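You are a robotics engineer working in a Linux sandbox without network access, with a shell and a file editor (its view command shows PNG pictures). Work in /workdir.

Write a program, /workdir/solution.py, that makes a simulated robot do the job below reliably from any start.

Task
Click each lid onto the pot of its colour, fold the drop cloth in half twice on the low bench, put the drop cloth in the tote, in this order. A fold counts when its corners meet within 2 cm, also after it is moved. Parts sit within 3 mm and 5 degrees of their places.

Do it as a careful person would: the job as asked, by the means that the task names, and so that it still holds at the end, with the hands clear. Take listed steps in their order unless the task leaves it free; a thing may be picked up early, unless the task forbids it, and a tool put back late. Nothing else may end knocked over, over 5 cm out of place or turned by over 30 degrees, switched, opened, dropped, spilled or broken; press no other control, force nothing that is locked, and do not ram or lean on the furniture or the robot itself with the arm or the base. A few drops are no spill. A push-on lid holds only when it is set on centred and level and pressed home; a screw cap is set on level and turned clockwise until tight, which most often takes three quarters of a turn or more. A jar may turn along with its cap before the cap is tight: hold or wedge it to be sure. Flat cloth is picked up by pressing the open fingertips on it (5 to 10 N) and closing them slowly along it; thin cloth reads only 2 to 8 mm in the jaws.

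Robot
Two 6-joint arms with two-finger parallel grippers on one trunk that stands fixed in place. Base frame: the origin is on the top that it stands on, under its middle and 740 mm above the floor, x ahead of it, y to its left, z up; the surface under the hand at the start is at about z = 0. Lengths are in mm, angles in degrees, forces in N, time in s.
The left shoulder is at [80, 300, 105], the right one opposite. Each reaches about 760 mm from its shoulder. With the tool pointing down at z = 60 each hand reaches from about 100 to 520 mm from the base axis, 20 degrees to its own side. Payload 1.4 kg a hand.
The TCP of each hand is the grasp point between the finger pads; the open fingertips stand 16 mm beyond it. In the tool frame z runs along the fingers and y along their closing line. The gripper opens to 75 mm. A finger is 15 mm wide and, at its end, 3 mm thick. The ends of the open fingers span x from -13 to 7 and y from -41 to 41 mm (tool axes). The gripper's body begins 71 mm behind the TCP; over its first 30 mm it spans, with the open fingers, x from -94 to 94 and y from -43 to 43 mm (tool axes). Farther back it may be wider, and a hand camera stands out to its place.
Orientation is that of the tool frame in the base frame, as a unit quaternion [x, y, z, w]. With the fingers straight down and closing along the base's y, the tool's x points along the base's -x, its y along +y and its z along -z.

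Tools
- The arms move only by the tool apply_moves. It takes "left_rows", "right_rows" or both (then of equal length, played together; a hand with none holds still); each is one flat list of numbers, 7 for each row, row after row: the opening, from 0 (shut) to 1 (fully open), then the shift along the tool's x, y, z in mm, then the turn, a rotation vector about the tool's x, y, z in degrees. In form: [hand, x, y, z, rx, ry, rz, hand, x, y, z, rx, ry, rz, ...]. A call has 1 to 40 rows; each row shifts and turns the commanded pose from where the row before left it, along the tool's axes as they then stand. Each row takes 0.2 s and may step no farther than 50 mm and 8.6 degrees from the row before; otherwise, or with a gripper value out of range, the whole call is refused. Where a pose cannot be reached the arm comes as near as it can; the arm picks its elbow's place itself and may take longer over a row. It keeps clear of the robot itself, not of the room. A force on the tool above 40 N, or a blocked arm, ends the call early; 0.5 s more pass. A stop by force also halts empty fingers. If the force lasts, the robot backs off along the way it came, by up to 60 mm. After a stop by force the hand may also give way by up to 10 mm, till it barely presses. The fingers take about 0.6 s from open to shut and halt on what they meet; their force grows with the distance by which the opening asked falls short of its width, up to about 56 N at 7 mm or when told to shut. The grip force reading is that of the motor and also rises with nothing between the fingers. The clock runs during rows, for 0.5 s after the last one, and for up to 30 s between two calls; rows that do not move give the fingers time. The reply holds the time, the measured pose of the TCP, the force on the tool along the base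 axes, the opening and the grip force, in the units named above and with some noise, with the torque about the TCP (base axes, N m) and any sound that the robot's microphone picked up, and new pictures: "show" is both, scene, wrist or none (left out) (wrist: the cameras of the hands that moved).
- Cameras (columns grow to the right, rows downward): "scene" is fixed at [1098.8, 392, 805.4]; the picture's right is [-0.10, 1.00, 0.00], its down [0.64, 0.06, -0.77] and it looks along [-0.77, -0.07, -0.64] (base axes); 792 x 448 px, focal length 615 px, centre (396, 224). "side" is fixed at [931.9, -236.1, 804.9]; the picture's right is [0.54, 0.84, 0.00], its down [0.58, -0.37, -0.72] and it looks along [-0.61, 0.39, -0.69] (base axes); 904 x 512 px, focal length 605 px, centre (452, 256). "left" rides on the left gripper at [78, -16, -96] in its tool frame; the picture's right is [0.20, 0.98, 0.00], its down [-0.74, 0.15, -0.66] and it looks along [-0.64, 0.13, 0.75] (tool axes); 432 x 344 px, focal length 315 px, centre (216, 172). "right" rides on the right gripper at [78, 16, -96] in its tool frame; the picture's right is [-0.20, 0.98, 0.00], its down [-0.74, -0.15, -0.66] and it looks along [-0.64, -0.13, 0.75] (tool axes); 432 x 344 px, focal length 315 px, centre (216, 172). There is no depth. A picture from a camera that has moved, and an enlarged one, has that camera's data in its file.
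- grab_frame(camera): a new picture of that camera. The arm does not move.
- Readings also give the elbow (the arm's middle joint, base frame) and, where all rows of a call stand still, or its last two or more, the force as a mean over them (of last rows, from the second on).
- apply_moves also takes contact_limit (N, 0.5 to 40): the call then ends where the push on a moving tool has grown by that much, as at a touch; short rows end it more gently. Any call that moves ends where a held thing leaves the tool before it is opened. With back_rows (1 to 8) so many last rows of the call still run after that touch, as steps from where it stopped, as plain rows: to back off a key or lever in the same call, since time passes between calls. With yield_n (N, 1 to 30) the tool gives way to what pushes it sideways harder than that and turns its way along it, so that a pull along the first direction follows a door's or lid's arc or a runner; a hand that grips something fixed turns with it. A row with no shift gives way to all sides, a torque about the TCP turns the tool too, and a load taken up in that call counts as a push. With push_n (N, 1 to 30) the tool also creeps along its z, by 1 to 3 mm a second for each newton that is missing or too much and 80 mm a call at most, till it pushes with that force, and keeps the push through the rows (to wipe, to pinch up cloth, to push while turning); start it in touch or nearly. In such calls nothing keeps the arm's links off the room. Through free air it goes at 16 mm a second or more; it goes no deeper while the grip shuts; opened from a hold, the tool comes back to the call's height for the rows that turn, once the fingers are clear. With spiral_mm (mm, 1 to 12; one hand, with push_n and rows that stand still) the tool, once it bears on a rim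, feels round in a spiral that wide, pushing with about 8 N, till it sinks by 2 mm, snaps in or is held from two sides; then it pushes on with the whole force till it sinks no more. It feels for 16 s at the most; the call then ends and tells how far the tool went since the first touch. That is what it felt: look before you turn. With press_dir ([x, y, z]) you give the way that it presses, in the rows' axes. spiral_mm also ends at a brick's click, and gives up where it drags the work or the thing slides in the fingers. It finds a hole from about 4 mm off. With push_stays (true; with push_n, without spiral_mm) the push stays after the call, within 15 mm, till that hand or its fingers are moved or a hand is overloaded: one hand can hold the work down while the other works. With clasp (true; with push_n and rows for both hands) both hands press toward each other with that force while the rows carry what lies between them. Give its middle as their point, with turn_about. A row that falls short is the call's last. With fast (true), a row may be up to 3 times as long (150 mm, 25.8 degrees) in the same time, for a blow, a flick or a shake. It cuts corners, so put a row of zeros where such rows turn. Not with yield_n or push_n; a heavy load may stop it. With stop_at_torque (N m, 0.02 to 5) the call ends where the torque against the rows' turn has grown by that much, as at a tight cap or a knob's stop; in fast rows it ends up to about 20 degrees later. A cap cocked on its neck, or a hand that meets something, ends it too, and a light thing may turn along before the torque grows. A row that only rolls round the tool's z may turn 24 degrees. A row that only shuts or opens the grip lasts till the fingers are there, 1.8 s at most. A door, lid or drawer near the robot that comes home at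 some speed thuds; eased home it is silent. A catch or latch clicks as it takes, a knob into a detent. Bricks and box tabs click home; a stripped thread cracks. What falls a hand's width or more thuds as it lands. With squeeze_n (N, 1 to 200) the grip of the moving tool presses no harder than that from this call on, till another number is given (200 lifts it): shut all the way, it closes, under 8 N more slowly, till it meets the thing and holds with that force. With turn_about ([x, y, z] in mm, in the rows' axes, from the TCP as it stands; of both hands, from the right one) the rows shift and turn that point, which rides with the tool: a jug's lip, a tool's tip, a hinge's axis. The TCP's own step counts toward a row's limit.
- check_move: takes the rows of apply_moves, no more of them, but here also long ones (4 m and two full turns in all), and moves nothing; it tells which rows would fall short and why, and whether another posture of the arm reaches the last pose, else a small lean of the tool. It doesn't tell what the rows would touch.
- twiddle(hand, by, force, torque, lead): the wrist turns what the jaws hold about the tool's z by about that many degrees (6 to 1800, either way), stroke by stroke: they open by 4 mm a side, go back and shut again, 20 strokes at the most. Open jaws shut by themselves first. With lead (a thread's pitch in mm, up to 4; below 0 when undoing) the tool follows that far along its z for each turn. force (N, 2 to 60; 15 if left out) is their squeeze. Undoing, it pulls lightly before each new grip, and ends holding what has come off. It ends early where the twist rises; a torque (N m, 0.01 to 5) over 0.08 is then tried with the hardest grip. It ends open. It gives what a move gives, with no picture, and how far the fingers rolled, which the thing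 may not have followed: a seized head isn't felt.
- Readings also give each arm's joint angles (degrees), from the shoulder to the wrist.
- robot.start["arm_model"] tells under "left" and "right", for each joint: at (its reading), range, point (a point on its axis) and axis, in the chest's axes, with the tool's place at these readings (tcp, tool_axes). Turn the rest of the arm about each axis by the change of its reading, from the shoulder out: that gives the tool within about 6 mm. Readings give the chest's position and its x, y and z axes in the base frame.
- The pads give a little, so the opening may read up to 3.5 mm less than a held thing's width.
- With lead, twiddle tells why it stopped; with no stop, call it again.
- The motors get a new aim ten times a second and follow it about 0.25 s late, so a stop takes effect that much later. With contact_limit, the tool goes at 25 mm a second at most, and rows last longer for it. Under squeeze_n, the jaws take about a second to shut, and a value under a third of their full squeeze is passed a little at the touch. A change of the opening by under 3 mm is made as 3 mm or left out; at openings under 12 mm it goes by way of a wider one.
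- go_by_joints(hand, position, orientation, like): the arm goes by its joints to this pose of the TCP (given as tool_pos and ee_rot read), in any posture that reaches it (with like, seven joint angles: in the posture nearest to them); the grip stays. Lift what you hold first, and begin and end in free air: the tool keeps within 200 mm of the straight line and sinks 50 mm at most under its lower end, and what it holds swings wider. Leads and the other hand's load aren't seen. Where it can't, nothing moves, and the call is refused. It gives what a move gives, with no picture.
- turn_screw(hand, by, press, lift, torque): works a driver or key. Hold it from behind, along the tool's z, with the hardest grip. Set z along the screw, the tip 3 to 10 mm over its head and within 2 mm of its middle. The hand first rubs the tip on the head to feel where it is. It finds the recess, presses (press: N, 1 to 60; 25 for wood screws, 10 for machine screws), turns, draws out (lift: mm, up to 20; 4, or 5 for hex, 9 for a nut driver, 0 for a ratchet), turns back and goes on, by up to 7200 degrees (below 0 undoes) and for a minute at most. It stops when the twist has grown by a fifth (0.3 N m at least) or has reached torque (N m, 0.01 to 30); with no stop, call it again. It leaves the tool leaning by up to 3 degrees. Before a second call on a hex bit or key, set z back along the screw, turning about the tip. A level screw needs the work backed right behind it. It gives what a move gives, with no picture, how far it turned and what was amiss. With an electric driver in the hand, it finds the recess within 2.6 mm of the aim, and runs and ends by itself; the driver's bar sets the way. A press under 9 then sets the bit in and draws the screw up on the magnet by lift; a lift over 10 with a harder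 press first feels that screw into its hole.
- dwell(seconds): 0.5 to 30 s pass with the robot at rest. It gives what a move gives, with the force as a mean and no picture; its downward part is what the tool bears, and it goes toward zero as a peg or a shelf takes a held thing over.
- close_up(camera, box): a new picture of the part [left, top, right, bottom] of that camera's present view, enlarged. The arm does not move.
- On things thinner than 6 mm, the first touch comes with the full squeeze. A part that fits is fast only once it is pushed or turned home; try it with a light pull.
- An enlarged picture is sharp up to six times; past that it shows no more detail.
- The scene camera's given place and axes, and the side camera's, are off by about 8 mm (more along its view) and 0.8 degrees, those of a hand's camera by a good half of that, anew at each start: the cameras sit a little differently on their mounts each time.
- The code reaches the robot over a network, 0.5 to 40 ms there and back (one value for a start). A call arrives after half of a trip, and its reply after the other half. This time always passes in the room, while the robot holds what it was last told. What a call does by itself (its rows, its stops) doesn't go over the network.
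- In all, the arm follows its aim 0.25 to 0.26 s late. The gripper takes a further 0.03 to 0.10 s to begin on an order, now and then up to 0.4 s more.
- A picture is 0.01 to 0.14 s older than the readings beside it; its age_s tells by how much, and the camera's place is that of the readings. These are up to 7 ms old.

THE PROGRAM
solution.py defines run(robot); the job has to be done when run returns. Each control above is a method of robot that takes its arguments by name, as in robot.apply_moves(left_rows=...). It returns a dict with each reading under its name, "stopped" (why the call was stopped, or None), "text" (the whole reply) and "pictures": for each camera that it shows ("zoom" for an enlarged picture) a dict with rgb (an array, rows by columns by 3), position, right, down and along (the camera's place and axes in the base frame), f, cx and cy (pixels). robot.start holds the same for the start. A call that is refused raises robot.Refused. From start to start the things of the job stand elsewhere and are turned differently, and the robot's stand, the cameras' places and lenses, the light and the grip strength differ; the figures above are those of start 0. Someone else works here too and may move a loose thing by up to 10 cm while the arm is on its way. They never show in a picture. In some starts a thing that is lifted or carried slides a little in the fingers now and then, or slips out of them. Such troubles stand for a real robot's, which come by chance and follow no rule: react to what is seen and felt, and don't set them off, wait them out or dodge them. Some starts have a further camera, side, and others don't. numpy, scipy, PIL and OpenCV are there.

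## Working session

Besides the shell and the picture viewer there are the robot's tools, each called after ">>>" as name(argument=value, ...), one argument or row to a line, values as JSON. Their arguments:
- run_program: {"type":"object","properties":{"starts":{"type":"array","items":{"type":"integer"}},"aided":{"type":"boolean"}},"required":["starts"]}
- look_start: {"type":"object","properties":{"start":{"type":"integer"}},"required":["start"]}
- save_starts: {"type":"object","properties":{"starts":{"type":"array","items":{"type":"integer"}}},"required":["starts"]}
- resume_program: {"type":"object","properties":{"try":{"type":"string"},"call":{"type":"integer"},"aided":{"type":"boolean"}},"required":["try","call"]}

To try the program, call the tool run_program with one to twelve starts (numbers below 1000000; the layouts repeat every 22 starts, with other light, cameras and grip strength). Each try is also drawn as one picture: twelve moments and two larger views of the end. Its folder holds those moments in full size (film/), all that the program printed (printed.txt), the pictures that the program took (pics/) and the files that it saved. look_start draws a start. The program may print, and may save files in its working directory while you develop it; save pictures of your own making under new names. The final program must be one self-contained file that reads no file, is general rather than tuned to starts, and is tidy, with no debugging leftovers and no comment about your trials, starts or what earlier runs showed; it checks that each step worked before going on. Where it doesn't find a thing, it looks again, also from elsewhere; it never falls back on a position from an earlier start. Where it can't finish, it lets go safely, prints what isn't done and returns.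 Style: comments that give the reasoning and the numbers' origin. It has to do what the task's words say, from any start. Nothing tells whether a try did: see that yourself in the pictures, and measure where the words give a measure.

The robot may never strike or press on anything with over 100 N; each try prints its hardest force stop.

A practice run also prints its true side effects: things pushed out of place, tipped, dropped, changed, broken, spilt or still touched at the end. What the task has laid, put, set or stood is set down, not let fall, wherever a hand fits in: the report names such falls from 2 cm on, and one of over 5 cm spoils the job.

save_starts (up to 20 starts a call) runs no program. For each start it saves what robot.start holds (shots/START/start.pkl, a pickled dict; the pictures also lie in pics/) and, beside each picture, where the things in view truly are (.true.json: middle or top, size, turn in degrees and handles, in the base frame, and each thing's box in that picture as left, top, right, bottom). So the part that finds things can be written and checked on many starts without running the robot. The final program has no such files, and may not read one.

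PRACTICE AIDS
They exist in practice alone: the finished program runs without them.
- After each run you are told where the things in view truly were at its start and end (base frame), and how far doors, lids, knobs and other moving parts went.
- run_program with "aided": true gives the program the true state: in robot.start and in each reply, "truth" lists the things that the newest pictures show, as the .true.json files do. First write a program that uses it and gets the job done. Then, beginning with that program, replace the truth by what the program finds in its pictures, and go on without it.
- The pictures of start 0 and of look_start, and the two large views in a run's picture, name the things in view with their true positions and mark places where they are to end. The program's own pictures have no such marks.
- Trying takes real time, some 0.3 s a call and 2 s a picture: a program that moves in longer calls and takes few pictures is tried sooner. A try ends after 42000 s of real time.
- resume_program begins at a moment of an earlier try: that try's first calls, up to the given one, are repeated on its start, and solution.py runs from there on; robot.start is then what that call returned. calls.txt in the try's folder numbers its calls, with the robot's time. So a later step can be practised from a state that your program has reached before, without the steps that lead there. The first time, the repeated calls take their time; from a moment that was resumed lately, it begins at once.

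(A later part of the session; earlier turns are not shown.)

```bash
cd /workdir; sed -n '/^def nip/,/^class Hold/p' bak/src_104/h_spread.py | cut -c1-170; sed -n '/def take_stack/,/def find_lower/p' bak/src_104/i_fold.py | cut -c1-170; ls dev | tr '\n' ' '
```

```text
def nip(layers, side, shift=0.0):
    """One fingertip stands on the cloth, 32 mm in and higher by its thickness; the other pushes
    the corner up to it. Such a corner drops flat again. On two layers the outer one has to bear
    on the bench to get both, and the inner one to stand still, or it would shift the top layer."""
    tilt, sweep = (2, 0) if layers == 1 else (8, 28)
    return Pinch(11.5, 41, 16 + 3 * layers, layers, side * 90 * DEG, tilt * DEG, shift, sweep)


class Hold:
    def take_stack(self, arm, corner, pinch, loose=False, **options):
        """Pinches all the layers at a corner, which may be loose ones. Gives the corner as seen."""
        for variant in pinch.variants():
            corner, tool = self.approach_stack(arm, corner, variant, **options)
            if self.close_on(arm, corner, variant, tool) and (not loose or self.has_both_layers(arm, corner)):
                return corner
        raise Trouble("a corner of the cloth is not to be had")

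    def find_lower_corners(self, frame, width, span):
__pycache__ an1.py an10.py an11.py an2.py an3.py an4.py an5.py an6.py an7.py an8.py an9.py at.py bd.py bl.py cam.py cc.py cd.py ch.py cm.py cn.py crop.py cs.pkl cs.py cv.py d1.py d2.py d3.py d4.py d5.py dbg.py devtools.py e.sh eb.py f.sh flaps.py folds.pkl gaps.py gr.py half.py hc.py holds.py hv.py kept.py ki.py kin.py kl.py ks.py ks2.py land.py lay.py layouts.pkl lc.py lib.py lidt.py low.py low2.py low3.py lw.py ly.py mock.py mock2.py mock_more.py ms.py mv.py n.sh nf.py nt.sh off.py ov.py ov.sh pics.py pinches.py pk.py pl.py pl10.py pl11.py pl12.py pl2.py pl3.py pl4.py pl5.py pl6.py pl7.py pl8.py pl9.py pnp.pkl pots0.py pt.py replay.py rob.py rp.py sh1.py st.py stk.pkl stk.py stt.py stv.py t1.py t2.py tc.py tm.py tp.py tq.py tr.py trail.py tw.py two.py tz.py v1.py v2.py v3.py v4.py v5.py v6.py zc.py zf.py zh.py zl.py 
```

```bash
cd /workdir; for r in runs/0{88,89,90,91,92,93,94,95,96,97}_* runs/10[0-4]_* runs/11[0-4]_*; do n=$(grep -n "# side" $r/notes.txt 2>/dev/null | head -1 | cut -d: -f1); [ -z "$n" ] && continue; echo "$r: $(head -$n $r/notes.txt | grep -E ': shut ' | tail -4 | sed 's/.*\] //' | tr '\n' '|')  $(tail -n +$n $r/notes.txt | grep -A1 '# laid' | grep -o 'L2 L3 L4.*MAX [0-9]*' | head -1)"; done | cut -c1-200
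```

```text
runs/088_start19: 1.90 59.10|1.90 59.30|1.90 59.30|2.20 59.80|  
runs/089_start19: 1.90 59.40|1.90 59.10|2.20 59.50|1.90 57.90|  
runs/091_start19: 1.90 59.00|1.90 59.00|2.20 56.50|2.20 50.20|  
runs/092_start19: 2.20 53.10|2.20 59.40|  
runs/093_start19: 1.90 58.80|2.20 58.90|  
runs/094_start19: 2.20 52.30|2.20 59.20|  
runs/095_start19: 1.90 58.70|1.90 58.90|2.20 59.60|2.20 59.00|  
runs/096_start19: 1.90 59.20|1.90 58.80|1.50 59.60|2.20 58.70|  
runs/097_start19: 1.90 59.20|1.90 58.90|2.20 57.90|2.20 51.40|  
runs/103_start14: 1.80 57.50|1.90 58.10|2.10 58.50|2.40 45.80|  
runs/103_start6: 2.50 7.00|2.50 5.40|2.50 54.90|2.00 54.90|  
runs/104_start20: 1.90 56.30|0.00 0.40|1.90 55.80|1.50 46.80|  
runs/104_start27: 2.10 9.30|0.00 41.20|2.60 8.60|1.80 52.70|  
runs/104_start29: 1.60 45.20|0.00 12.20|0.00 14.10|1.80 56.90|  
runs/104_start40: 1.40 58.10|2.40 57.70|0.00 23.00|1.70 49.40|  
runs/112_start19: 2.20 59.00|2.20 59.00|  L2 L3 L4 [[-4, 7, 1], [11, 1, 0], [1, -19, 12]] MAX 29
runs/114_start19: 1.50 58.90|1.90 59.30|0.00 6.60|1.90 59.10|  L2 L3 L4 [[-9, 1, 6], [-3, -6, 6], [-145, -29, 8]] MAX 148
```

```bash
cd /workdir; n=$(grep -n "# side" runs/114_start19/notes.txt | head -1 | cut -d: -f1); tail -n +$((n-45)) runs/114_start19/notes.txt | head -100 | grep -v "carry\|: stack\|top fit" | sed 's/\.  */ /g; s/  */ /g; s/, /,/g; s/outline.*//' | cut -c1-200 | head -60; head -3 runs/114_start19/calls.txt | cut -c1-300
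```

```text
104: pat left [14.8 -3.4 -1.3] [0.8,0.9,4.1]
106: pat right [18 0.8 5.2] [2.2,1.1,6.3]
110: # over [ 1.7 -2.8 0 ] left tip [17.9 -1.9 47.7] o 45.10 {0: [11,-12,8],3: [7,-5,0]}
114: # measured [ 7.1 -4.9 0 ] left tip [18.1 -1.8 84.7] o 75.10 {0: [10,-4,8],3: [5,3,0]}
114: anchor [-1 1 0.]
114: gap left 9.08 spread 9.08 known [[-6,7],[0,0],[-4,7],[-4,5]]
115: # over [-11.3 4.9 0 ] right tip [17.6 -1.8 43.5] o 44.80 {1: [2,-1,9],2: [-5,0,0]}
119: # measured [11.7 -1.8 0 ] right tip [-14.4 4 78.3] o 74.70 {1: [10,-4,9],2: [3,-3,0]}
119: anchor [-3.2 4 0 ]
119: gap right 9.26 spread 9.26 known [[5,-6],[0,0],[-9,3],[-9,1]]
121: ## patted t=561 [[368,350,9],[203,52,10],[196,51,1],[374,356,1]] sides [340 11 353 11] []
121: ## L2 L3 L4 [[-8,2,8],[-349,2,9],[-353,7,0]] MAX 353 top 19.00 tip [-13 -6 85.] 
125: anchor None
125: pinch left Corner([191 48.9] in 12 angle 90 straight 0.00 hems [2.6 2.9]) yaw -74.98 lean 10.00
130: pressed [-1.3 -0.2 -0.8] [-1.1,1.8,5.3] level 5.38
132: shut [209.9 50.3 0.6] 1.90 59.30
133: # shut left tip [18.8 -2.7 -0.3] o 1.90 {1: [16,-4,16],2: [17,1,2]}
135: behind 9.661521 of 6095
135: # raised left tip [60.4 -0.3 30.4] o 1.90 {2: [60,3,33]}
139: anchor None
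139: pinch right Corner([392.5 -75.1] in 105 angle 90 straight 0.00 hems [0.8 3 ]) yaw 20.02 lean 10.00
142: pressed [-3.1 0 -0.1] [-2.5,-0.2,9.0] level 5.70
144: shut [384.3 -58.1 1.9] 0.00 6.60
149: anchor None
149: pinch right Corner([390.8 -80.9] in 103 angle 90 straight 0.00 hems [0.7 3 ]) yaw 19.72 lean 5.00
152: pressed [-1.2 -0.2 0.8] [-2.4,1.1,8.0] level 7.41
154: shut [383.5 -58.7 2.2] 1.90 59.10
155: # shut right tip [23.5 2.1 1.3] o 1.90 {}
157: ## side t=623 [[361,333,10],[209,45,31],[210,47,16],[367,339,1]] sides [326 15 331 12] [('l',2,3,1.9,'r'),('r',2,203,1.9,'r')]
157: ## L2 L3 L4 [[-8,2,9],[-334,-13,30],[-331,-12,15]] MAX 335 top 31.00 tip [-333 -15 14.] 
157: turn (array([352.6,-91.9,190 ]),array([196.6,9.5,190 ]),0.25) gap 34.49 [array([ 6.,12.,24.]),array([30.,24.,30.])]
160: ## dragged t=627 [[291,218,9],[194,13,201],[194,13,187],[298,224,1]] sides [297 14 299 12] [('l',2,3,1.9,'r'),('r',2,190,1.9,'r')]
160: ## L2 L3 L4 [[-9,3,8],[-235,-16,200],[-235,-16,186]] MAX 309 top 201.00 tip [-233 -18 185.] 
160: turn (array([415.2,4.6,125 ]),array([259.3,105.9,125 ]),0.65) gap 41.07 [array([18.,18.]),array([36.,36.])]
161: turn (array([428.8,25.5,98 ]),array([272.9,126.9,98 ]),0.85) gap 41.97 [array([12.]),array([30.])]
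166: ## creep t=634 [[291,218,9],[270,128,114],[270,126,99],[298,224,1]] sides [139 15 141 12] [('l',2,2,1.9,'r'),('r',2,188,1.9,'r')]
166: ## L2 L3 L4 [[-9,3,8],[-97,-24,113],[-99,-25,98]] MAX 151 top 114.00 tip [-98 -27 96.] 
166: turn (array([447.6,59.4,64 ]),array([288.3,162.9,64 ]),1) gap 38.37 [array([12.]),array([30.])]
171: ## creep t=639 [[291,218,9],[286,166,81],[232,74,19],[298,224,1]] sides [ 88 123 164 12] [('l',1,17,1.5,'r'),('r',1,197,1.9,'r')]
171: ## L2 L3 L4 [[-9,3,8],[-56,-19,80],[-163,-19,18]] MAX 165 top 81.00 tip [-58 -23 63.] 
171: turn (array([452.6,54 ,40 ]),array([283.3,164.1,40 ]),1) gap 41.32 [array([12.]),array([30.])]
176: ## creep t=644 [[291,218,9],[282,166,59],[234,77,18],[298,224,1]] sides [ 72 109 161 12] [('l',1,17,1.5,'r'),('r',1,204,1.9,'r')]
176: ## L2 L3 L4 [[-9,3,8],[-58,-16,58],[-159,-19,17]] MAX 161 top 59.00 tip [-59 -20 41.] 
176: turn (array([478.3,90.3,22 ]),array([305.3,194.6,22 ]),1) gap 36.16 [array([18.]),array([30.])]
186: before [array([296.2,226.2,1 ])]
189: placed left [ 0.5 0.2 -0.5] yaw off 166.19 inset [29.2 0.1 0 ] lower Corner([296.1 226.5] in 291 angle 90 straight 0.00 hems [2.1 2 ])
190: # placed left tip [34.4 -2.9 9.5] o 1.50 {0: [7,-8,10],1: [36,0,26],3: [3,1,0]}
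194: # let left tip [29.9 -7.3 53.3] o 45.10 {0: [7,-8,8],1: [9,3,8],3: [3,1,0]}
198: pat left [13.9 0.9 -0.8] [1.0,0.0,2.3]
202: # over [ 1.8 -1.2 0 ] left tip [20.2 -3.1 47 ] o 45.10 {0: [6,-7,6],1: [8,2,6],3: [2,0,0]}
206: # measured [4.9 2.8 0 ] left tip [ 2.7 -3.2 85.3] o 75.10 {0: [6,-4,6],1: [6,6,6],3: [1,3,0]}
206: anchor [0.3 1.2 0 ]
206: gap left 9.42 spread 10.69 known [[-5,-3],[1,-9],[0,0],[0,2],[0,-9]]
208: ## laid t=690 [[292,218,7],[301,220,7],[256,83,9],[297,225,1]] sides [ 9 144 148 10] []
208: ## L2 L3 L4 [[-9,1,6],[-3,-6,6],[-145,-29,8]] MAX 148 top 33.00 tip [-6 3 85.] 
211: anchor [0.7 1.4 0 ]
211: pinch left Corner([297 224.3] in 285 angle 90 straight 0.00 hems [3 2.8]) yaw 14.42 lean 10.00
214: pressed [-4 0.1 -3 ] [0.6,0.7,7.8] level 0.64
217: shut [301.4 201.9 1.3] 1.90 58.50
1 3.8 s apply_moves
2 5.8 s apply_moves
3 5.8 s grab_frame
```

```bash
cd /workdir; cat exp/util.py | cut -c1-220 | head -70; sed -n '/^def see/,/^def /p' dev/devtools.py | cut -c1-220 | head -40
```

```text
CLOSE=[True]
def V(*a): return np.array(a,float)
def truth_corners(m): return np.array([t for t in m.robot.truth if t['name']=='drop cloth'][0]['own_corners'])
def see(m,text,arm=None,corner=None,shoot=True):
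    if arm:
        if not (m.robot.truth and CLOSE[0]): return
        if shoot: keep(m,m.hand_shot(arm),text)
        c=truth_corners(m);R=turn(2,corner.inward);ks=np.flatnonzero(norm(c-corner.place)<70)
        return note('  #',text,arm.name,'tip',(arm.tip-corner.place)@R,'o',arm.opening,{int(k):((c[k]-corner.place)@R).round().astype(int).tolist() for k in ks})
    if not m.robot.truth: return note('##',text,'t=%.0f'%m.reply['clock'])
    t=[]
    for s in m.fixed_shots():
        keep(m,s,text);t=[t for t in m.robot.truth if t['name']=='drop cloth'] or t
    if not t: note('##',text,'not in view');return
    c=np.array(t[0]['own_corners'])
    note('##',text,'t=%.0f'%m.reply['clock'],c.astype(int).tolist(),'sides',norm(c-np.roll(c,-1,0)).astype(int),[(a.name[0],int(norm(c-a.tip).argmin()),int(norm(c-a.tip).min()),a.opening,'F' if a.hold.fit else 'N' if a.h
```

```bash
cd /workdir; for r in runs/0{91,92,93,94,95,96,97}_* runs/103_start14 runs/103_start6 runs/104_start{20,27,29,40} runs/112_start19; do n=$(grep -n "# side" $r/notes.txt 2>/dev/null | head -1 | cut -d: -f1); echo "== $r"; head -$n $r/notes.txt | grep -E '# shut.*[0-9]: \[.*[0-9]: \[' | tail -1;  tail -n +$n $r/notes.txt | grep -E '# (placed|let)' | grep '{[0-9]' | head -2;  tail -n +$n $r/notes.txt | grep -E '## (side|dragged|creep)' | head -5 | grep -o "[0-9.]*, '[rFN]')" | cut -d, -f1 | tr '\n' ' '; echo; done | sed 's/\.  */ /g; s/  */ /g; s/, /,/g' | cut -c1-150
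```

```text
== runs/091_start19
148: # shut left tip [22.3 3.5 -0.7] o 2.20 {1: [21,5,9],2: [22,7,11]}
2.2 2.2 2.2 2.2 2.2 2.2 2.2 2.2 2.2 2.2 
== runs/092_start19
12: # shut left tip [23.5 3.2 -0.8] o 2.20 {1: [22,5,8],2: [22,5,12]}
2.2 2.2 1.9 2.2 2.2 2.2 2.2 2.2 2.2 2.2 
== runs/093_start19
12: # shut left tip [22.7 2.9 -1 ] o 1.90 {1: [21,5,9],2: [21,4,15]}
1.9 2.2 1.9 2.2 2.2 2.2 2.2 2.2 2.2 2.2 
== runs/094_start19
12: # shut left tip [24.1 2.9 -0.8] o 2.20 {1: [22,6,9],2: [23,3,14]}
2.2 2.2 2.2 2.2 2.2 2.2 2.2 2.2 2.2 2.2 
== runs/095_start19
107: # shut left tip [24.1 2.4 -0.9] o 2.20 {1: [23,1,7],2: [23,2,18]}
1.9 2.2 1.9 2.2 2.2 2.2 2.2 2.2 2.2 2.2 
== runs/096_start19
125: # shut left tip [24.5 -0.4 -0.8] o 1.50 {1: [24,2,12],2: [26,13,17]}
1.5 2.2 1.5 2.2 1.1 2.2 1.1 2.2 1.1 2.2 
== runs/097_start19
113: # shut left tip [26.6 8 -1.1] o 2.20 {1: [26,0,6],2: [25,6,15]}
2.2 2.2 2.2 2.2 1.9 2.2 1.9 2.2 1.9 2.2 
== runs/103_start14
734: # shut right tip [36.4 -8.1 5 ] o 2.10 {0: [41,-8,2],3: [39,-21,31]}
2.4 1.9 2.4 2.1 2.4 1.9 2.4 1.9 2.4 1.9 
== runs/103_start6
912: # shut right tip [29 -8.9 3 ] o 2.50 {0: [27,-5,0],3: [26,-25,31]}
2.0 2.5 2.0 2.5 2.0 2.2 2.0 2.2 2.0 2.2 
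== runs/104_start20
1058: # shut right tip [31.8 -3.6 3.8] o 1.90 {0: [34,-1,9],3: [33,4,10]}
1.5 1.9 1.1 1.9 1.1 1.9 1.1 1.9 1.1 1.9 
== runs/104_start27
597: # shut right tip [33 -5.5 3.9] o 2.60 {1: [41,-11,0],2: [39,-3,1]}
1.8 2.3 1.8 2.3 1.8 2.3 1.8 2.3 1.8 2.3 
== runs/104_start29
517: # shut left tip [26 0.1 0.6] o 1.60 {1: [30,0,7],2: [32,-11,3]}
1.6 1.8 1.4 1.8 1.4 1.8 1.4 1.8 1.4 1.8 
== runs/104_start40
517: # shut left tip [28.4 3.8 0.3] o 2.40 {1: [30,-2,1],2: [29,-6,18]}
2.2 1.7 2.2 1.4 1.9 1.4 1.9 1.4 1.9 1.4 
== runs/112_start19
65: # shut left tip [18.7 3.1 -0.9] o 2.20 {1: [16,11,24],2: [17,2,9]}
111: # placed left tip [33.4 18.4 10.4] o 2.20 {0: [3,-1,4],1: [33,13,38],2: [34,21,21],3: [5,7,0]}
115: # let left tip [31.3 16.7 55.3] o 45.10 {0: [3,-2,1],1: [-4,14,1],2: [20,21,11],3: [4,6,0]}
2.2 2.2 2.2 2.2 2.2 2.2 2.2 2.2 2.2 2.2 
```

```bash
cd /workdir; cat dev/ks2.py dev/kept.py | cut -c1-200; cat src/g_chart.py | cut -c1-170
```

```text
"""ks2.py regex cols RUN...: like ks.py for several runs, streaming"""
from kept import *
import re
cols=int(sys.argv[2]);W=1700//cols
ims=[]
for r in sys.argv[3:]:
  for s in shots(r):
    t='%s %s %s'%(s.name,s.tag,'H' if s.hand else 'F')
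    if not re.search(sys.argv[1],t): continue
    im=s.rgb
    if not s.hand and s.corners is not None:
        P=np.vstack([s.corners,[s.middle],2*np.array(s.middle)-s.corners]);u=s.pixel(P);c=(u.min(0)+u.max(0))/2;h=max(np.ptp(u[:,0])/2,np.ptp(u[:,1])/2/.8)+90/s.mm_per_pixel(P.mean(0));k=W/2/h
        im=cv2.warpAffine(im,np.array([[k,0,W/2-k*c[0]],[0,k,W*.4-k*c[1]]]),(W,int(W*.8)),flags=cv2.INTER_CUBIC)
    else: im=cv2.resize(im,(W,int(W*im.shape[0]/im.shape[1])),interpolation=cv2.INTER_AREA)[:int(W*.8)].copy()
    ims.append(label(im,t[:-2]))
print(len(ims));sheet(ims,cols,'/workdir/view/a.png')
import sys,glob,pickle,numpy as np,cv2
sys.path.insert(0,'/workdir/dev')
import lib
from cam import sheet
np.set_printoptions(precision=1,suppress=True,linewidth=170)
def shots(pat):
    out=[]
    for f in sorted(glob.glob('/workdir/runs/'+pat+'*/kept.pkl')):
        h=open(f,'rb')
        while True:
            try: d=pickle.load(h)
            except EOFError: break
            s=lib.Shot.__new__(lib.Shot);s.__dict__.update(d);s.size=np.array(s.rgb.shape[1::-1])
            s.hidden=np.unpackbits(d['hidden'])[:s.size.prod()].reshape(s.rgb.shape[:2]);s.name=f.split('/')[-2].replace('_start','/')+':%d'%s.call
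            out.append(s)
    return out
def label(im,t): cv2.putText(im,t,(3,12),0,.42,(255,0,255),1);return im


# ----------------------------------------------------------------------------
# Seeing the cloth on the bench
# ----------------------------------------------------------------------------

HEM = 9.0  # a dark stitch line runs this far inside each edge


class Corner:
    """A corner of the cloth's outline; inward is the heading of its bisector. So much of each
    edge as blunt tells is missing next to the apex, where the tip is tucked under."""

    def __init__(self, place, inward, blunt=0.0):
        self.place, self.inward, self.blunt = at_height(place, 1.0), inward, blunt
        self.angle = 90 * DEG
        self.straight = 0.0  # the share of the worse edge that lies on a line
        self.hems = np.zeros(2)  # how dark the stitch lines are, right and left
        # In a stack, the ways from the apex to the corners of the top layer, of those that jut out
        # and of those that were covered. A lone corner lies 2 mm inside its outline's apex.
        self.top, self.tips, self.under = None, np.zeros((0, 3)), 2 * along(inward)[None]
        self.height = 1.0  # at which a slanting view has to chart the top layer

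    def edge(self, side):
        """The way along the right (-1) or left (1) edge, and the way out over it."""
        way = self.inward + side * self.angle / 2
        return along(way), along(way + side * np.pi / 2)

    @property
    def edges(self):
        return np.array([self.edge(side)[0] for side in (-1, 1)])

    @property
    def known(self):
        return np.vstack([part for part in (self.under, self.top, self.tips) if part is not None])

    @property
    def pair(self):
        """The ways to the two lowest corners from the apex of their own outline."""
        return self.known[:2] - ((self.known[:2] @ self.edges.T).min(0) - 1.5) @ self.edges

    @property
    def gap(self):
        """How far the top layer's corner lies from the farthest of the others."""
        return np.inf if self.top is None else norm(self.known - self.top).max()

    @property
    def spread(self):
        """How far any two corners lie apart."""
        return max(self.gap, norm(np.diff(self.tips, axis=0)).max(initial=0))

    @property
    def square(self):
        return abs(self.angle - 90 * DEG) < 14 * DEG and self.straight > 0.6

    @property
    def hemmed(self):
        """Only a true corner that lies about flat shows the stitch line along both edges."""
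        return self.hems.min() > 0.013

    @property
    def flat(self):
        return self.hemmed and 55 < self.angle / DEG < 117 and self.straight > 0.25

    @property
    def likely(self):
        """Worth a closer look; from afar the stitches are faint."""
        return self.flat or self.square and (self.hems.min() > 0.005 or self.hems.max() > 0.02)

    def __repr__(self):
        return '%s(%s in %.0f angle %.0f straight %.2f hems %s)' % ('Blunt' if self.blunt else 'Corner', self.place[:2], self.inward / DEG, self.angle / DEG, self.straigh


class Chart:
    """A square of the bench as seen from above, drawn from one picture."""

    def __init__(self, shot, centre, half, room, step=1.0, z=1.0, on_blue=False):
        self.shot, self.step = shot, step
        count = len(np.arange(-half, half + 1, step))
        self.places = square_round(centre, half, step, z).reshape(count, count, 3)
        # Things up to the pots' and the tote's height may stand in the line of sight.
        way = shot.place - self.places
        self.seen = shot.sees(self.places)
        for up in (0, 30, 62):
            self.seen &= room(self.places + way * up / way[..., 2:]) > 4
        blur = max(0.6, 0.5 * step / shot.mm_per_pixel(centre))
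        rgb = cv2.GaussianBlur(shot.rgb.astype(np.float32), (0, 0), blur)
        red, self.light, blue = (np.log(shot.sample(rgb[..., c], self.places) + 6) for c in range(3))
        # Cloth that faces up is about 0.25 paler than the wood. The weight of red is the one
        # at which the warm sun and its shadows cancel.
        self.pale = blue - 0.75 * red
        self.pale -= self.level_of_wood()
        if on_blue:
            # Even in deep shade the tote is over twice as blue as it is red.
            self.pale = np.clip(0.11 + 0.4 * (0.7 - blue + red), 0, 0.25)
        self.cloth = np.clip((self.pale - 0.05) / 0.12, 0, 1) * self.seen
        self.bare = self.seen  # where an outline on the bench can be told

    def level_of_wood(self):
        """A plane through the commonest low values; sheen and lens shade tilt it."""
        if self.seen.sum() < 200:
            return 0.0
        offsets = (self.places - self.places.mean((0, 1)))[..., :2] / 100
        terms = np.dstack([offsets, np.ones(self.seen.shape)])
        level = np.percentile(self.pale[self.seen], 30)
        for _ in range(5):
            wood = self.seen & (np.abs(self.pale - level) < 0.08)
            a = terms[wood]
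            level = terms @ np.linalg.solve(a.T @ a + np.diag([0.03, 0.03, 1e-6]) * (len(a) + 1),
                                            a.T @ self.pale[wood])
        return level

    def hide(self, place, way):
        """Leaves out the outline of cloth that hangs from this place and runs this way."""
        passing = self.places + (self.shot.place - self.places) * place[2] / self.shot.place[2]
        self.bare = self.seen & ((passing - place) @ way < 0)
        self.cloth *= self.bare

    def at(self, image, points):
        index = (np.asarray(points) - self.places[0, 0]) / self.step
        return map_coordinates(image, [index[..., 0], index[..., 1]], float, order=1)

    def corner_fits(self, places, headings, lengths):
        """How well right angles at these places, facing these ways, part cloth from wood. An
        edge counts as far as both its sides are in view; 12 mm of it give a fit of 0.7."""
        fits = []
        for way in headings:
            sides = []
            for side in (-1, 1):
                ahead, out = Corner(UP, way).edge(side)
                edge = places[:, None] + lengths[:, None] * ahead
                inner, outer = edge - 3.5 * out, edge + 4 * out
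                seen = self.at(self.bare, inner) * self.at(self.bare, outer)
                steps = (self.at(self.cloth, inner) - self.at(self.cloth, outer)) * seen
                beyond = places[:, None] + np.arange(-9, 4, 4)[:, None] * ahead + 4 * out
                sides.append(steps.sum(1) / (seen.sum(1) + 1.2) - 0.3 * self.at(self.cloth, beyond).mean(1))
            fits.append(np.minimum(*sides))
        return np.array(fits)

    def stack(self, expected, reach):
        """The outline's corner where several layers lie on each other, or None."""
        places = square_round(expected.place, reach, max(1.5, reach / 35), 1.0)
        headings = expected.inward + np.arange(-21, 22, 3) * DEG
        fits = self.corner_fits(places, headings, np.arange(7, 56, 4))
        way, k = np.nonzero(fits > fits.max() - 0.06)
        close = norm(places[k] - places[fits.max(0).argmax()]) < 12
        corner = Corner(places[k[close]].mean(0), headings[way[close]].mean())
        corner.hems = np.array([self.stitches(corner, side) for side in (-1, 1)])
        corner.top, corner.tips, corner.under = expected.top, expected.tips, expected.under
        corner.height = expected.height
        note('stack', fits.max(), corner, 'expected', expected.place)
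        return corner if fits.max() > 0.5 else None

    def anchor(self, outline, top):
        """Shifts an outline so that its top layer's corner lies that far from its apex. Where a
        layer juts out, the apex differs from view to view, but that corner does not."""
        here = None if top is None else self.top_corner(outline)
        note('anchor', None if here is None else (here - top) @ turn(2, outline.inward))
        if here is not None and norm(here - top) < 14:
            outline.place = outline.place + here - top

    def tips(self, outline):
        """The ways from a stack's apex to its outermost points, right and left. A layer that
        juts out has its corner there."""
        cloth = cv2.morphologyEx((self.cloth > 0.5).astype(np.uint8), cv2.MORPH_OPEN, self.disc(1.5))
        offsets = at_height(self.places - outline.place, 0)
        labels = cv2.connectedComponents(cloth * (norm(offsets) < 45))[1]
        offsets = offsets[labels == np.bincount(labels[labels > 0], minlength=1).argmax()]
        return offsets[(offsets @ along(outline.inward + np.array([-25, 25]) * DEG).T).argmin(0)]

    def top_corner(self, outline):
        """The way from a stack's apex to its top layer's corner, or None if that is turned over
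        or far off. Of all the dark lines there, its two stitch lines are the innermost."""
        steps = np.arange(0, 95, 0.5)
        right, left = outline.edges
        apart = max(2.0, 2.2 * self.shot.mm_per_pixel(outline.place))
        fits = []
        for ahead, across in ((right, left), (left, right)):
            points = outline.place + steps[:, None, None] * ahead + steps[:, None] * across
            middle, *sides = (self.at(self.light, points + k * apart * across) for k in (0, -1, 1))
            dark = np.clip((np.minimum(*sides) - middle) / 0.03 - 0.3, 0, 1) * self.at(self.bare, points)
            # How well a wavy line runs on from each place, over the next 20 mm or so.
            fit = np.zeros_like(dark)
            for k in range(len(steps) - 2, -1, -1):
                fit[k] = 0.975 * maximum_filter1d(fit[k + 1], 1 + k % 2 * 2) + 0.025 * dark[k]
            fits.append(fit)
        fit = np.minimum(fits[0], fits[1].T)
        peaks = (fit >= cv2.dilate(fit, np.ones((13, 13)))) & (fit > 0.46)
        note('top fit', fit.max(), fit[peaks] * 100)
        if not peaks.any():
            return None
        # The fit peaks some 2.5 mm short of where the lines meet.
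        return (steps[max(np.argwhere(peaks), key=sum)] + 2.5 - HEM) @ [right, left]

    def best_fits(self, apexes, headings, blunt):
        """The four best corners with their apex in this mask."""
        every = max(1, round((2 + blunt / 20) / self.step))
        places = self.places[::every, ::every][apexes[::every, ::every]]
        fits = self.corner_fits(places, headings, blunt + np.arange(7, 40, 4))
        found = []
        while fits.size and fits.max() > 0.45 and len(found) < 4:
            way, k = np.unravel_index(fits.argmax(), fits.shape)
            found.append(self.refine(Corner(places[k], headings[way], blunt)))
            fits[:, norm(places - places[k]) < 22] = 0
        return found

    def corners(self, near, reach, inward, spread):
        """The corners within reach of a place that face about this way, the best first."""
        cloth = (self.cloth > 0.5).astype(np.uint8)
        rim = cv2.morphologyEx(cloth, cv2.MORPH_GRADIENT, np.ones((5, 5), np.uint8)) > 0
        outside = np.minimum(cv2.distanceTransform(1 - cloth, cv2.DIST_L2, 3), 99) * self.step
        within = self.seen & (norm((self.places - near)[..., :2]) < reach)
        headings = inward + np.arange(-spread, spread + DEG, 8 * DEG)
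        found = self.best_fits(within & rim, headings, 0)
        for corner in self.best_fits(within & (outside > 4) & (outside < 24), headings, 22):
            corner.place += (self.at(outside, corner.place[None]) - 3) * along(corner.inward)
            if corner.flat and corner.square and all(norm(corner.place - other.place) > 25
                                                     for other in found if other.flat):
                found.append(corner)
        return sorted(found, key=lambda c: (c.flat, c.square), reverse=True)

    def refine(self, corner):
        """Lays the corner's two edges on the steepest steps from cloth to wood."""
        lengths = corner.blunt + np.arange(5, 46, 1.5)
        for reach in (6, 3):
            steps = np.arange(-reach - 2, reach + 2.1, 0.5)
            lines, shares = [], []
            for side in (-1, 1):
                ahead, out = corner.edge(side)
                points = corner.place + lengths[:, None, None] * ahead + steps[:, None] * out
                pale = self.at(self.pale, points)
                drop = pale[:, :-6] - pale[:, 6:]
                found = steps[3:-3][drop.argmax(1)]
                seen = self.at(self.seen, points).min(1) > 0.9
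                sharp = seen & (drop.max(1) > 0.06)
                weights, line = sharp.astype(float), np.zeros(2)
                terms = np.c_[np.ones(len(lengths)), lengths / 25]
                for _ in range(4):
                    weighted = terms.T * weights
                    line = np.linalg.solve(weighted @ terms + 0.02 * np.eye(2), weighted @ found)
                    weights = sharp / (1 + (found - terms @ line) ** 2)
                shares.append((weights > 0.35).sum() / max(seen.sum(), 14))
                lines.append((corner.place + line[0] * out, unit(ahead + line[1] / 25 * out)))
            (a, right), (b, left) = lines
            shift = np.linalg.solve(np.c_[right[:2], -left[:2]], (b - a)[:2])[0]
            corner.place, corner.inward = a + shift * right, heading(right + left)
            corner.angle, corner.straight = np.arccos(right @ left), min(shares)
        corner.hems = np.array([self.stitches(corner, side) for side in (-1, 1)])
        return corner

    def stitches(self, corner, side):
        """How much darker than its two sides the best wavy line just inside an edge is."""
        ahead, out = corner.edge(side)
        points = (corner.place + (0.7 * corner.blunt + np.arange(13, 47, 1.5))[:, None, None] * ahead
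                  - (HEM + np.arange(-5, 6.1, 0.5))[:, None] * out)
        apart = max(2.0, 2.2 * self.shot.mm_per_pixel(corner.place)) * out
        middle, *sides = (self.at(self.light, points + k * apart) for k in (0, -1, 1))
        seen = self.at(self.seen, points).min(1) > 0.9
        # Clipped, so that a short, dark crease does not pass for a line.
        sums = np.zeros(points.shape[1])
        for darkness in np.clip(np.minimum(*sides) - middle, -0.02, 0.03)[seen]:
            sums = darkness + maximum_filter1d(sums, 3)
        return sums.max() / max(seen.sum(), 12)

    def disc(self, radius):
        return cv2.getStructuringElement(cv2.MORPH_ELLIPSE, (2 * round(radius / self.step) + 1,) * 2)

    def silhouette(self):
        """Where crumpled cloth hides the wood, and where that can be told. Its shaded sides
        are not pale, but sharp edges enclose them. The wood's grain runs along y."""
        smooth = cv2.GaussianBlur(self.pale, (0, 0), 1.5 / self.step)
        slope_x, slope_y = np.gradient(smooth, self.step)
        slope = np.hypot(0.5 * slope_x, slope_y)
        sure = cv2.erode(self.seen.astype(np.uint8), self.disc(5)) > 0
        grain = np.median(slope[sure]) if sure.any() else 0
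        mask = sure & ((slope > max(0.012, 5 * grain)) | (smooth > 0.13))
        mask = cv2.morphologyEx(mask.astype(np.uint8), cv2.MORPH_CLOSE, self.disc(6))
        mask = cv2.erode(binary_fill_holes(mask).astype(np.uint8), self.disc(2))
        return cv2.morphologyEx(mask, cv2.MORPH_OPEN, self.disc(4)), sure


def cloth_places(charts):
    """The largest patch that most of these charts show as cloth. What stands high above the
    bench falls on other places in each view, and is voted out."""
    masks, sure = np.array([chart.silhouette() for chart in charts]).swapaxes(0, 1)
    cloth = (masks & sure).sum(0) > 0.6 * sure.sum(0)
    labels = cv2.connectedComponents(cv2.dilate(cloth.astype(np.uint8), charts[0].disc(8)))[1]
    largest = np.bincount(labels[cloth], minlength=1).argmax()
    return charts[0].places[cloth & (labels == largest)]
```

```bash
cd /workdir/dev; python3 ks2.py " laid F" 6 114_start19 104_start27 104_start29 104_start40 103_start6 112_start19 104_start20 103_start14 096_start19
```

```text
4
```

View /workdir/view/a.png

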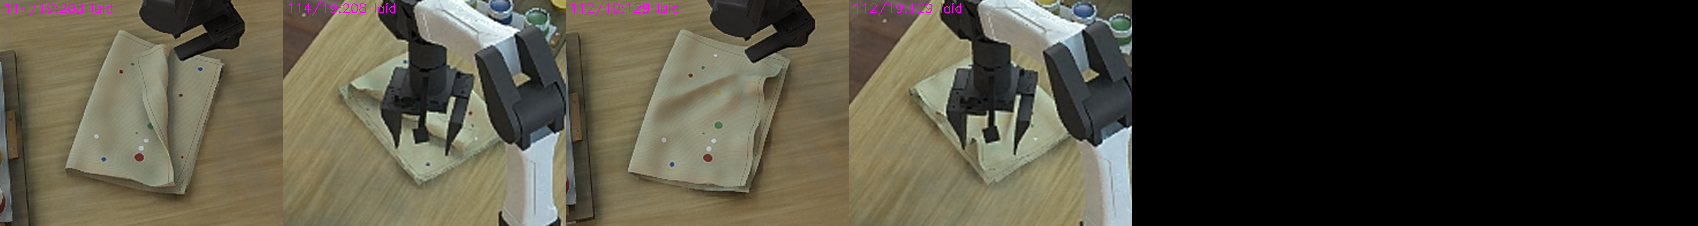

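```bash
cd /workdir/dev; python3 - <<'E'
from kept import *
for r in ['114_start19','104_start27','104_start29','104_start40','103_start6','112_start19','108_start19','100_start19']:
    S=shots(r)
    print(r,[(s.call,s.tag[:8],'H' if s.hand else 'F',s.rgb.shape[1]) for s in S[-14:]])
E
sed -n '/def look_at/,/^    def /p' ../src/f_hands.py | cut -c1-150; sed -n '/def fixed_shots/,/^    def /p;/def enlarge/,/^    def /p' ../src/*.py | cut -c1-150
```

```text
114_start19 [(238, '', 'H', 432), (239, '', 'H', 432), (241, 'squared', 'F', 792), (241, 'squared', 'F', 904), (247, '', 'F', 792), (247, '', 'F', 904), (256, 'shoved', 'F', 792), (256, 'shoved', 'F', 904), (259, '', 'F', 792), (259, '', 'F', 904), (262, '', 'H', 432), (274, '', 'H', 432), (286, '', 'H', 432), (297, '', 'H', 432)]
104_start27 [(1055, 'tail 440', 'F', 904), (1065, 'span 496', 'F', 792), (1065, 'span 496', 'F', 904), (1070, 'flaps', 'F', 792), (1070, 'flaps', 'F', 904), (1075, '', 'H', 432), (1078, '', 'H', 432), (1085, 'shut', 'H', 432), (1093, 'span 266', 'F', 792), (1093, 'span 266', 'F', 904), (1098, 'flaps', 'F', 792), (1098, 'flaps', 'F', 904), (1103, '', 'H', 432), (1106, '', 'H', 432)]
104_start29 [(1077, 'half', 'F', 792), (1077, 'half', 'F', 904), (1081, 'hang', 'F', 792), (1081, 'hang', 'F', 904), (1084, '', 'H', 432), (1086, 'half', 'F', 792), (1086, 'half', 'F', 904), (1089, '', 'H', 432), (1090, '', 'H', 432), (1092, '', 'H', 432), (1093, '', 'H', 432), (1098, 'put', 'F', 792), (1098, 'put', 'F', 904), (1110, '', 'H', 432)]
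104_start40 [(1069, 'half', 'F', 904), (1072, '', 'H', 432), (1073, '', 'H', 432), (1075, '', 'H', 432), (1076, '', 'H', 432), (1078, '', 'H', 432), (1079, '', 'H', 432), (1090, 'span 335', 'F', 792), (1090, 'span 335', 'F', 904), (1095, 'flaps', 'F', 792), (1095, 'flaps', 'F', 904), (1100, '', 'H', 432), (1103, '', 'H', 432), (1110, 'shut', 'H', 432)]
103_start6 [(1014, 'stow', 'F', 792), (1014, 'stow', 'F', 904), (1019, 'stow', 'F', 792), (1019, 'stow', 'F', 904), (1021, 'rim', 'F', 792), (1021, 'rim', 'F', 904), (1030, 'stowed', 'F', 792), (1030, 'stowed', 'F', 904), (1033, '', 'H', 432), (1034, '', 'H', 432), (1039, 'end', 'F', 792), (1039, 'end', 'F', 904), (1041, 'rim', 'F', 792), (1041, 'rim', 'F', 904)]
112_start19 [(532, 'squared', 'F', 792), (532, 'squared', 'F', 904), (535, '', 'H', 432), (538, '', 'H', 432), (541, '', 'H', 432), (544, '', 'H', 432), (547, '', 'H', 432), (550, '', 'H', 432), (553, '', 'H', 432), (556, '', 'H', 432), (561, 'end', 'F', 792), (561, 'end', 'F', 904), (563, 'rim', 'F', 792), (563, 'rim', 'F', 904)]
108_start19 [(368, 'squared', 'F', 792), (368, 'squared', 'F', 904), (374, '', 'F', 792), (374, '', 'F', 904), (377, '', 'H', 432), (385, 'shut', 'H', 432), (387, 'scooped', 'F', 792), (387, 'scooped', 'F', 904), (391, 'stow', 'F', 792), (391, 'stow', 'F', 904), (396, 'stow', 'F', 792), (396, 'stow', 'F', 904), (398, 'rim', 'F', 792), (398, 'rim', 'F', 904)]
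100_start19 [(34, 'stow', 'F', 792), (34, 'stow', 'F', 904), (39, 'stow', 'F', 792), (39, 'stow', 'F', 904), (41, 'rim', 'F', 792), (41, 'rim', 'F', 904), (50, 'stowed', 'F', 792), (50, 'stowed', 'F', 904), (53, '', 'H', 432), (54, '', 'H', 432), (60, 'end', 'F', 792), (60, 'end', 'F', 904), (62, 'rim', 'F', 792), (62, 'rim', 'F', 904)]
    def look_at(self, arm, target, yaw, cloth, distance=270):
        """A picture of a place from about that far, as steep as can be, facing about this way;
        None if the camera cannot get there."""
        off, lean, far = grid(np.arange(-90, 91, 15), np.arange(-25, 46, 10),
                              np.arange(220, 461, 40))
        tools, mount = tool_axes(yaw + off * DEG, lean * DEG), self.mounts[arm]
        sight = tools @ (mount.ray(mount.size * [0.5, 0.28]) @ mount.tool)
        q = arm.inverse(target - far[:, None] * sight - tools @ mount.mount[0], tools)
        cost = np.abs(off) / 12 + np.abs(far - distance) / 30 + 12 * (1 + sight[:, 2])
        cost += shortfall(arm.room_in_joints(q) / DEG, 12, 4)
        # Pots and tote, 62 mm high, should not stand in the line of sight.
        cost += shortfall(self.room(target + 62 * sight / sight[:, 2:]), 45, -np.inf) / 6

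        def go():
            free = np.flatnonzero(self.is_free(arm, q, 20))
            for k in free[np.argsort(cost[free])][:8]:
                path = self.route(arm, q[k])
                if path is not None and self.follow({arm: path}, 260):
                    return self.hand_shot(arm)
            return None

        return self.among(cloth, go)

    def press_on(self, arm, place, tool):
    def fixed_shots(self, points=None):
        """A picture from each fixed camera, enlarged to these points if any are given."""
        shots = []
        for name, wide in self.wide.items():
            if points is None:
                picture = self.robot.grab_frame(camera=name)["pictures"][name]
            else:
                wide.update()
                box = wide.box_round(points)
                if not box:
                    continue
                picture = self.robot.close_up(camera=name, box=box)["pictures"]["zoom"]
            shots.append(FixedShot(picture, wide.errors, self.arms))
        return shots

    def hand_shot(self, arm):
    def enlarge(self, shot, points):
        """A new picture of a hand's camera, of just these points of its last one."""
        box = shot.box_round(points)
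        if not box:
            return shot
        picture = self.robot.close_up(camera=shot.arm.name, box=box)["pictures"]["zoom"]
        return HandShot(picture, shot.arm, self.other(shot.arm))

    def blocked(self, arm, q, points):
```

```bash
cd /workdir/dev; cat > pv.py <<'E'
from kept import *
ims=[];W=280
for r,n in [('114_start19',-1),('104_start27',-1),('104_start29',-1),('096_start19',-1),('104_start40',-1),('103_start6',-1),('112_start19',-1),('108_start19',-1),('100_start19',-1),('104_start20',-1)]:
    S=shots(r)
    k=[i for i,s in enumerate(S) if i and s.hand and S[i-1].hand and s.f>1.15*S[i-1].f and s.call==S[i-1].call+1 and s.corners is not None and np.sort(np.linalg.norm(np.array(s.corners)[:,None]-s.corners,axis=2).ravel())[9]<120]
    print(r,[S[i].call for i in k])
    for i in k[:1]+k[1:][-1:]:
        s=S[i-1];ims.append(label(cv2.resize(s.rgb,(W,int(W*.8)),interpolation=cv2.INTER_AREA),s.name))
sheet(ims,6,'/workdir/view/a.png')
E
python3 pv.py 2>&1 | tail -12
```

```text
114_start19 [206, 239]
104_start27 [662, 676, 718, 732]
104_start29 [602, 616]
096_start19 [186, 200]
104_start40 [593, 607, 649]
103_start6 [979, 1034]
112_start19 [127, 162, 196, 231, 265, 299, 399, 459, 494, 530]
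108_start19 [243]
100_start19 [54]
104_start20 []
```

View /workdir/view/a.png

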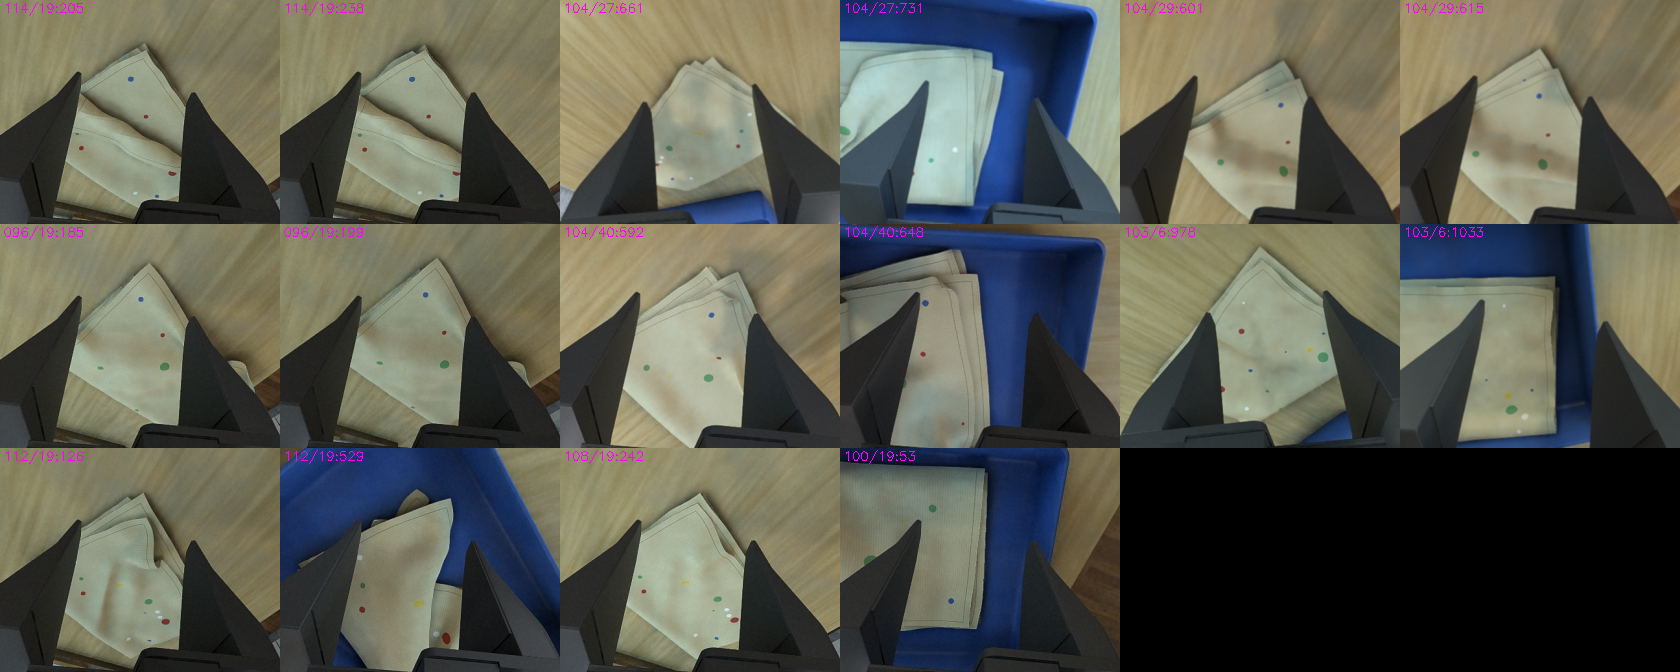

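```bash
cd /workdir; sed -n '/    def slide/,/^    def [a-z_]*(self[,)].*XX/p' src/b_motion.py | cut -c1-170 | head -60; grep -n "slid\|: room\|packet" runs/114_start19/notes.txt | cut -c1-220; sed -n '/    def bear/,/^    def /p' src/b_motion.py | cut -c1-150; grep -n "^PRESS" src/*
```

```text
    def slide(self, arm, place, shift, force, swings=(0,), ignore=(), cloth=(), twist=0.0):
        """The fingertips press on what lies there, and slide and turn it. False if they cannot get there."""
        yaw, lean, swing = grid(np.arange(0, 360, 10), np.arange(-10, 41, 5), swings)
        tips = np.linspace(place, place + shift, 9)
        tools = turn(2, np.linspace(0, twist, 9)) @ tool_axes(yaw * DEG, lean * DEG, swing * DEG)[:, None]
        low, high = (arm.for_tip(tips + up * UP, tools) for up in (0, 40))
        room = np.minimum(arm.room_in_joints(low), arm.room_in_joints(high)).min(1)
        cost = shortfall(room / DEG, 20, 4) / 2 + np.hypot(lean, swing) / 4
        cost[np.abs(np.diff(low, axis=1)).max((1, 2)) > 1] = np.inf  # the wrist would flip on the way
        order = np.argsort(cost)[:300]
        cost = cost[order] + shortfall(self.clearance(arm, low[order], None, ignore, 30).min(1), 35, 8) / 3
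        best = order[cost.argmin()]
        note('slide', shift, 'cost', cost.min(), yaw[best], lean[best], swing[best])
        if np.isinf(cost.min()):
            return False
        self.among(list(cloth), lambda: self.travel(arm, high[best, 0]))
        self.follow({arm: joint_line(arm.q, low[best, 0])}, 60, rest=1)
        self.bear(arm, force * (0.3 * unit(shift) - UP))  # with that the bench holds back
        self.follow({arm: low[best]}, 100, rest=1)
        note('slid', arm.tip - tips[-1], self.reply[arm.name + '_force'])
        self.bear(arm, 0 * UP, 2)
        self.dip(arm, -50)
        return True
237:247: packet 23.40 2 [354.5  93.8   0. ] 63.88 expected [354.2  88.2   0. ] 60.88
238:247: room [13.8] 3.12 [0 0 0] 1.00 132.28
239:248: slide [0 0 0] cost 1.25 290 5 0
240:252: slid [-14.6  -3.7  -4.2] [-1.4, -2.3, 5.7]
243:259: packet 20.24 1 [375.7 110.4   0. ] 130.16 expected [354.5  93.8   0. ] 196.16
    def bear(self, arm, force, rows=3):
        """Winds the joints' springs so that the fingertips push with just this force. A
        plain shift of the soft arm into the work would also drag it sideways."""
        rest, arm.push = arm.aim - arm.wound, force
        arm.wound = arm.winding(arm.q)
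        return self.send({arm: np.linspace(arm.aim, rest + arm.wound, rows + 1)[1:]})

    # -- free travel ----------------------------------------------------------

    def among(self, cloth, move):
src/f_hands.py:7:PRESS = 7.0  # N with which the fingertips bear on cloth to pinch it
```

```bash
cd /workdir; cat > /tmp/e.py <<'E'
from sub import *
between('h_spread.py','def nip(layers','def skim(','''def nip(layers, side, shift=0.0):
    """One fingertip stands on the cloth, 32 mm in and higher by its thickness; the other bears on
    the bench beyond the corner. Such a corner drops flat again. On two layers the inner one has
    to stand still, or it would draw just the top one into the jaws."""
    return Pinch(11.5, 41, 16 + 3 * layers, layers, side * 90 * DEG, 2 * layers * DEG, shift, 28 * (layers - 1))


''')
sub('h_spread.py','''    """A nip of the corner where both folds meet. The inner fingertip stands still, or it would
    draw the upper layers over the lowest."""
    return Pinch(14, 41, 28, 4,''','''    """A nip of the corner where both folds meet. Its four layers read as three."""
    return Pinch(14, 41, 28, 3,''')
sub('i_fold.py','''        # A nip's inner fingertip draws the whole cloth along.
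        corners[far].place += seen.place - corners[near].place - 15 * along(seen.inward)
''','''        corners[far].place += seen.place - corners[near].place
''')
sub('i_fold.py','''            # Two layers never read less than 1.8 mm, but a single one may read more.
            if leave is None or leave == (arm.opening < 1.75 or''','''            if leave is None or leave == (arm.opening < TWO_LAYERS or''')
sub('i_fold.py','''PATIENCE = 1700.0''','''TWO_LAYERS = 1.75  # they never read less in the jaws, though a single one may read more
PATIENCE = 1700.0''')
sub('i_fold.py','''        # The nip has turned over. The hand goes by its inner layer, of which it has drawn in more;
        # the outer one is laid anew afterwards.
        near.hold.inset *= [1.3, -1, 1]
''','''        if near.opening < TWO_LAYERS:
            self.begin_anew("a corner of the cloth has slipped out of the fingers")
        near.hold.inset[1] *= -1  # the nip has turned over
''')
sub('i_fold.py','skim(self.near.side, stack, 0)','skim(self.near.side, stack, -1.5 * DEG)')
sub('j_stow.py','''    def line_up(self, packet):
        """Slides and turns the cloth till its leading corner points to the tote and is easy to take."""
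''','''    def shove(self, packet):
        """Slides and turns the cloth so that its leading corner points to the tote and is easy to take.
        Gives about where it lies then, or None if it is better left alone."""
''')
between('j_stow.py','        self.set_jaws({self.near: JAW})','    def way_to_tote','''        self.set_jaws({self.near: 55})
        for k in np.argsort(cost)[:60]:
            if not moved[k]:
                break
            if self.slide(self.near, packet.origin + LAYER * UP, shifts[k], 12, cloth=self.drapes(35),
                          twist=share[k] * off[k]):
                see(self, 'shoved')
                # Unless both fingertips bear alike, the cloth lags behind their turn.
                return Frames(middles[k], packet.yaw + 0.7 * share[k] * off[k], packet.side)
        return None

    def line_up(self, packet):
        packet = self.find_packet(packet)
        for _ in range(3):
            shoved = self.shove(packet)
            if not shoved:
                break
            packet = self.find_packet(shoved)
        return packet

''')
sub('j_stow.py','np.arange(-69, 70, 3)','np.arange(-81, 82, 3)')
E
PYTHONPATH=. python3 /tmp/e.py; python3 build.py exp/util.py; cd dev; timeout 400 python3 mock.py 103_start3 2>&1 | tail -3 | cut -c1-200; cat ../stat.sh | cut -c1-250; sed -n '/def regroup/,/^    def /p;/def take_out/,/^    def /p' ../src/h_spread.py | cut -c1-150
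```

```text
103_start3 [] clock 1174 cpu 54
# dev build that never gives an attempt up, goes on folding anew, and stops hard at a clock limit
cd /workdir; (cat exp/lab_two.py; sed 's/^def run(robot)/def run0(robot)/' src/z_run.py; cat <<F
LIMIT=${1:-1900};PATIENCE=9999;LIDS=${2:-1}
class Over(BaseException): pass
_take2=Mover.take
def take2(s,r):
    _take2(s,r)
    if r['clock']>LIMIT: raise Over
Mover.take=take2
Folder.begin_anew=lambda s,why:note('WOULD',why)
def main(robot):
    m=Stower(robot)
    try:
        m.survey()
        if LIDS: print(m.fit_lids())
        save(m,'lids')
        while m.reply['clock']<LIMIT-450: note('RESULT',put_cloth_away(m))
    except Over: print('limit')
F
) | sh mk.sh
    def regroup(self, last):
        """After a setback the newer hold is kept for the next attempt, but not for many."""
        for arm in self.arms:
            if arm.opening < 0.4:
                arm.hold = None
        for arm in (arm for arm in self.by_age() if arm.hold):
            arm.hold.setbacks += 1
            if last or self.other(arm).hold or arm.hold.setbacks > 1 + arm.hold.neat:
                self.put_down(arm)

    # -- the cloth as it lies ---------------------------------------------------

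    def find_cloth(self):
    def take_out(self):
        """Lifts the cloth out of the tote, by the middle of what shows there."""
        arm, middle = self.stower, at_height(self.tote.place, 0)
        yaw, pinch = heading(middle - arm.base), Pinch(0, 60, 0, shift=LAYER * UP)
        self.stowed = True
        try:
            self.set_jaws({arm: JAW})
            shot = self.look_at(arm, middle, yaw, self.drapes(70), 380) or self.hand_shot(arm)
            chart = self.chart(shot, middle, 190, 3)
            depth = cv2.distanceTransform((chart.cloth > 0.5).astype(np.uint8), cv2.DIST_L2, 3)
            if depth.max() * chart.step < 15:
                raise Trouble("no end of the cloth is to be had")
            spot = Corner(chart.places.reshape(-1, 3)[depth.argmax()], yaw)
            if not self.close_on(arm, spot, pinch, self.approach(arm, spot, pinch, **ANY_SCOOP)[0]):
                raise Trouble("the fingers missed the cloth")
        finally:
            self.stowed = False
        # Straight up and then a little toward the arm, the cloth does not draw the tote along.
        self.carry({arm: [at_height(arm.tip, 300), at_height(arm.tip - 40 * along(yaw), 500)]})

    def find_end(self, chart, near, inward, reach):
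```

```bash
cd /workdir; (cat exp/lab_nip.py exp/lab_two.py exp/m_twist.py; echo "PATIENCE=100;PERM=[3,2,1,0];main=main2") | sh mk.sh
```

```text
(no output)
```

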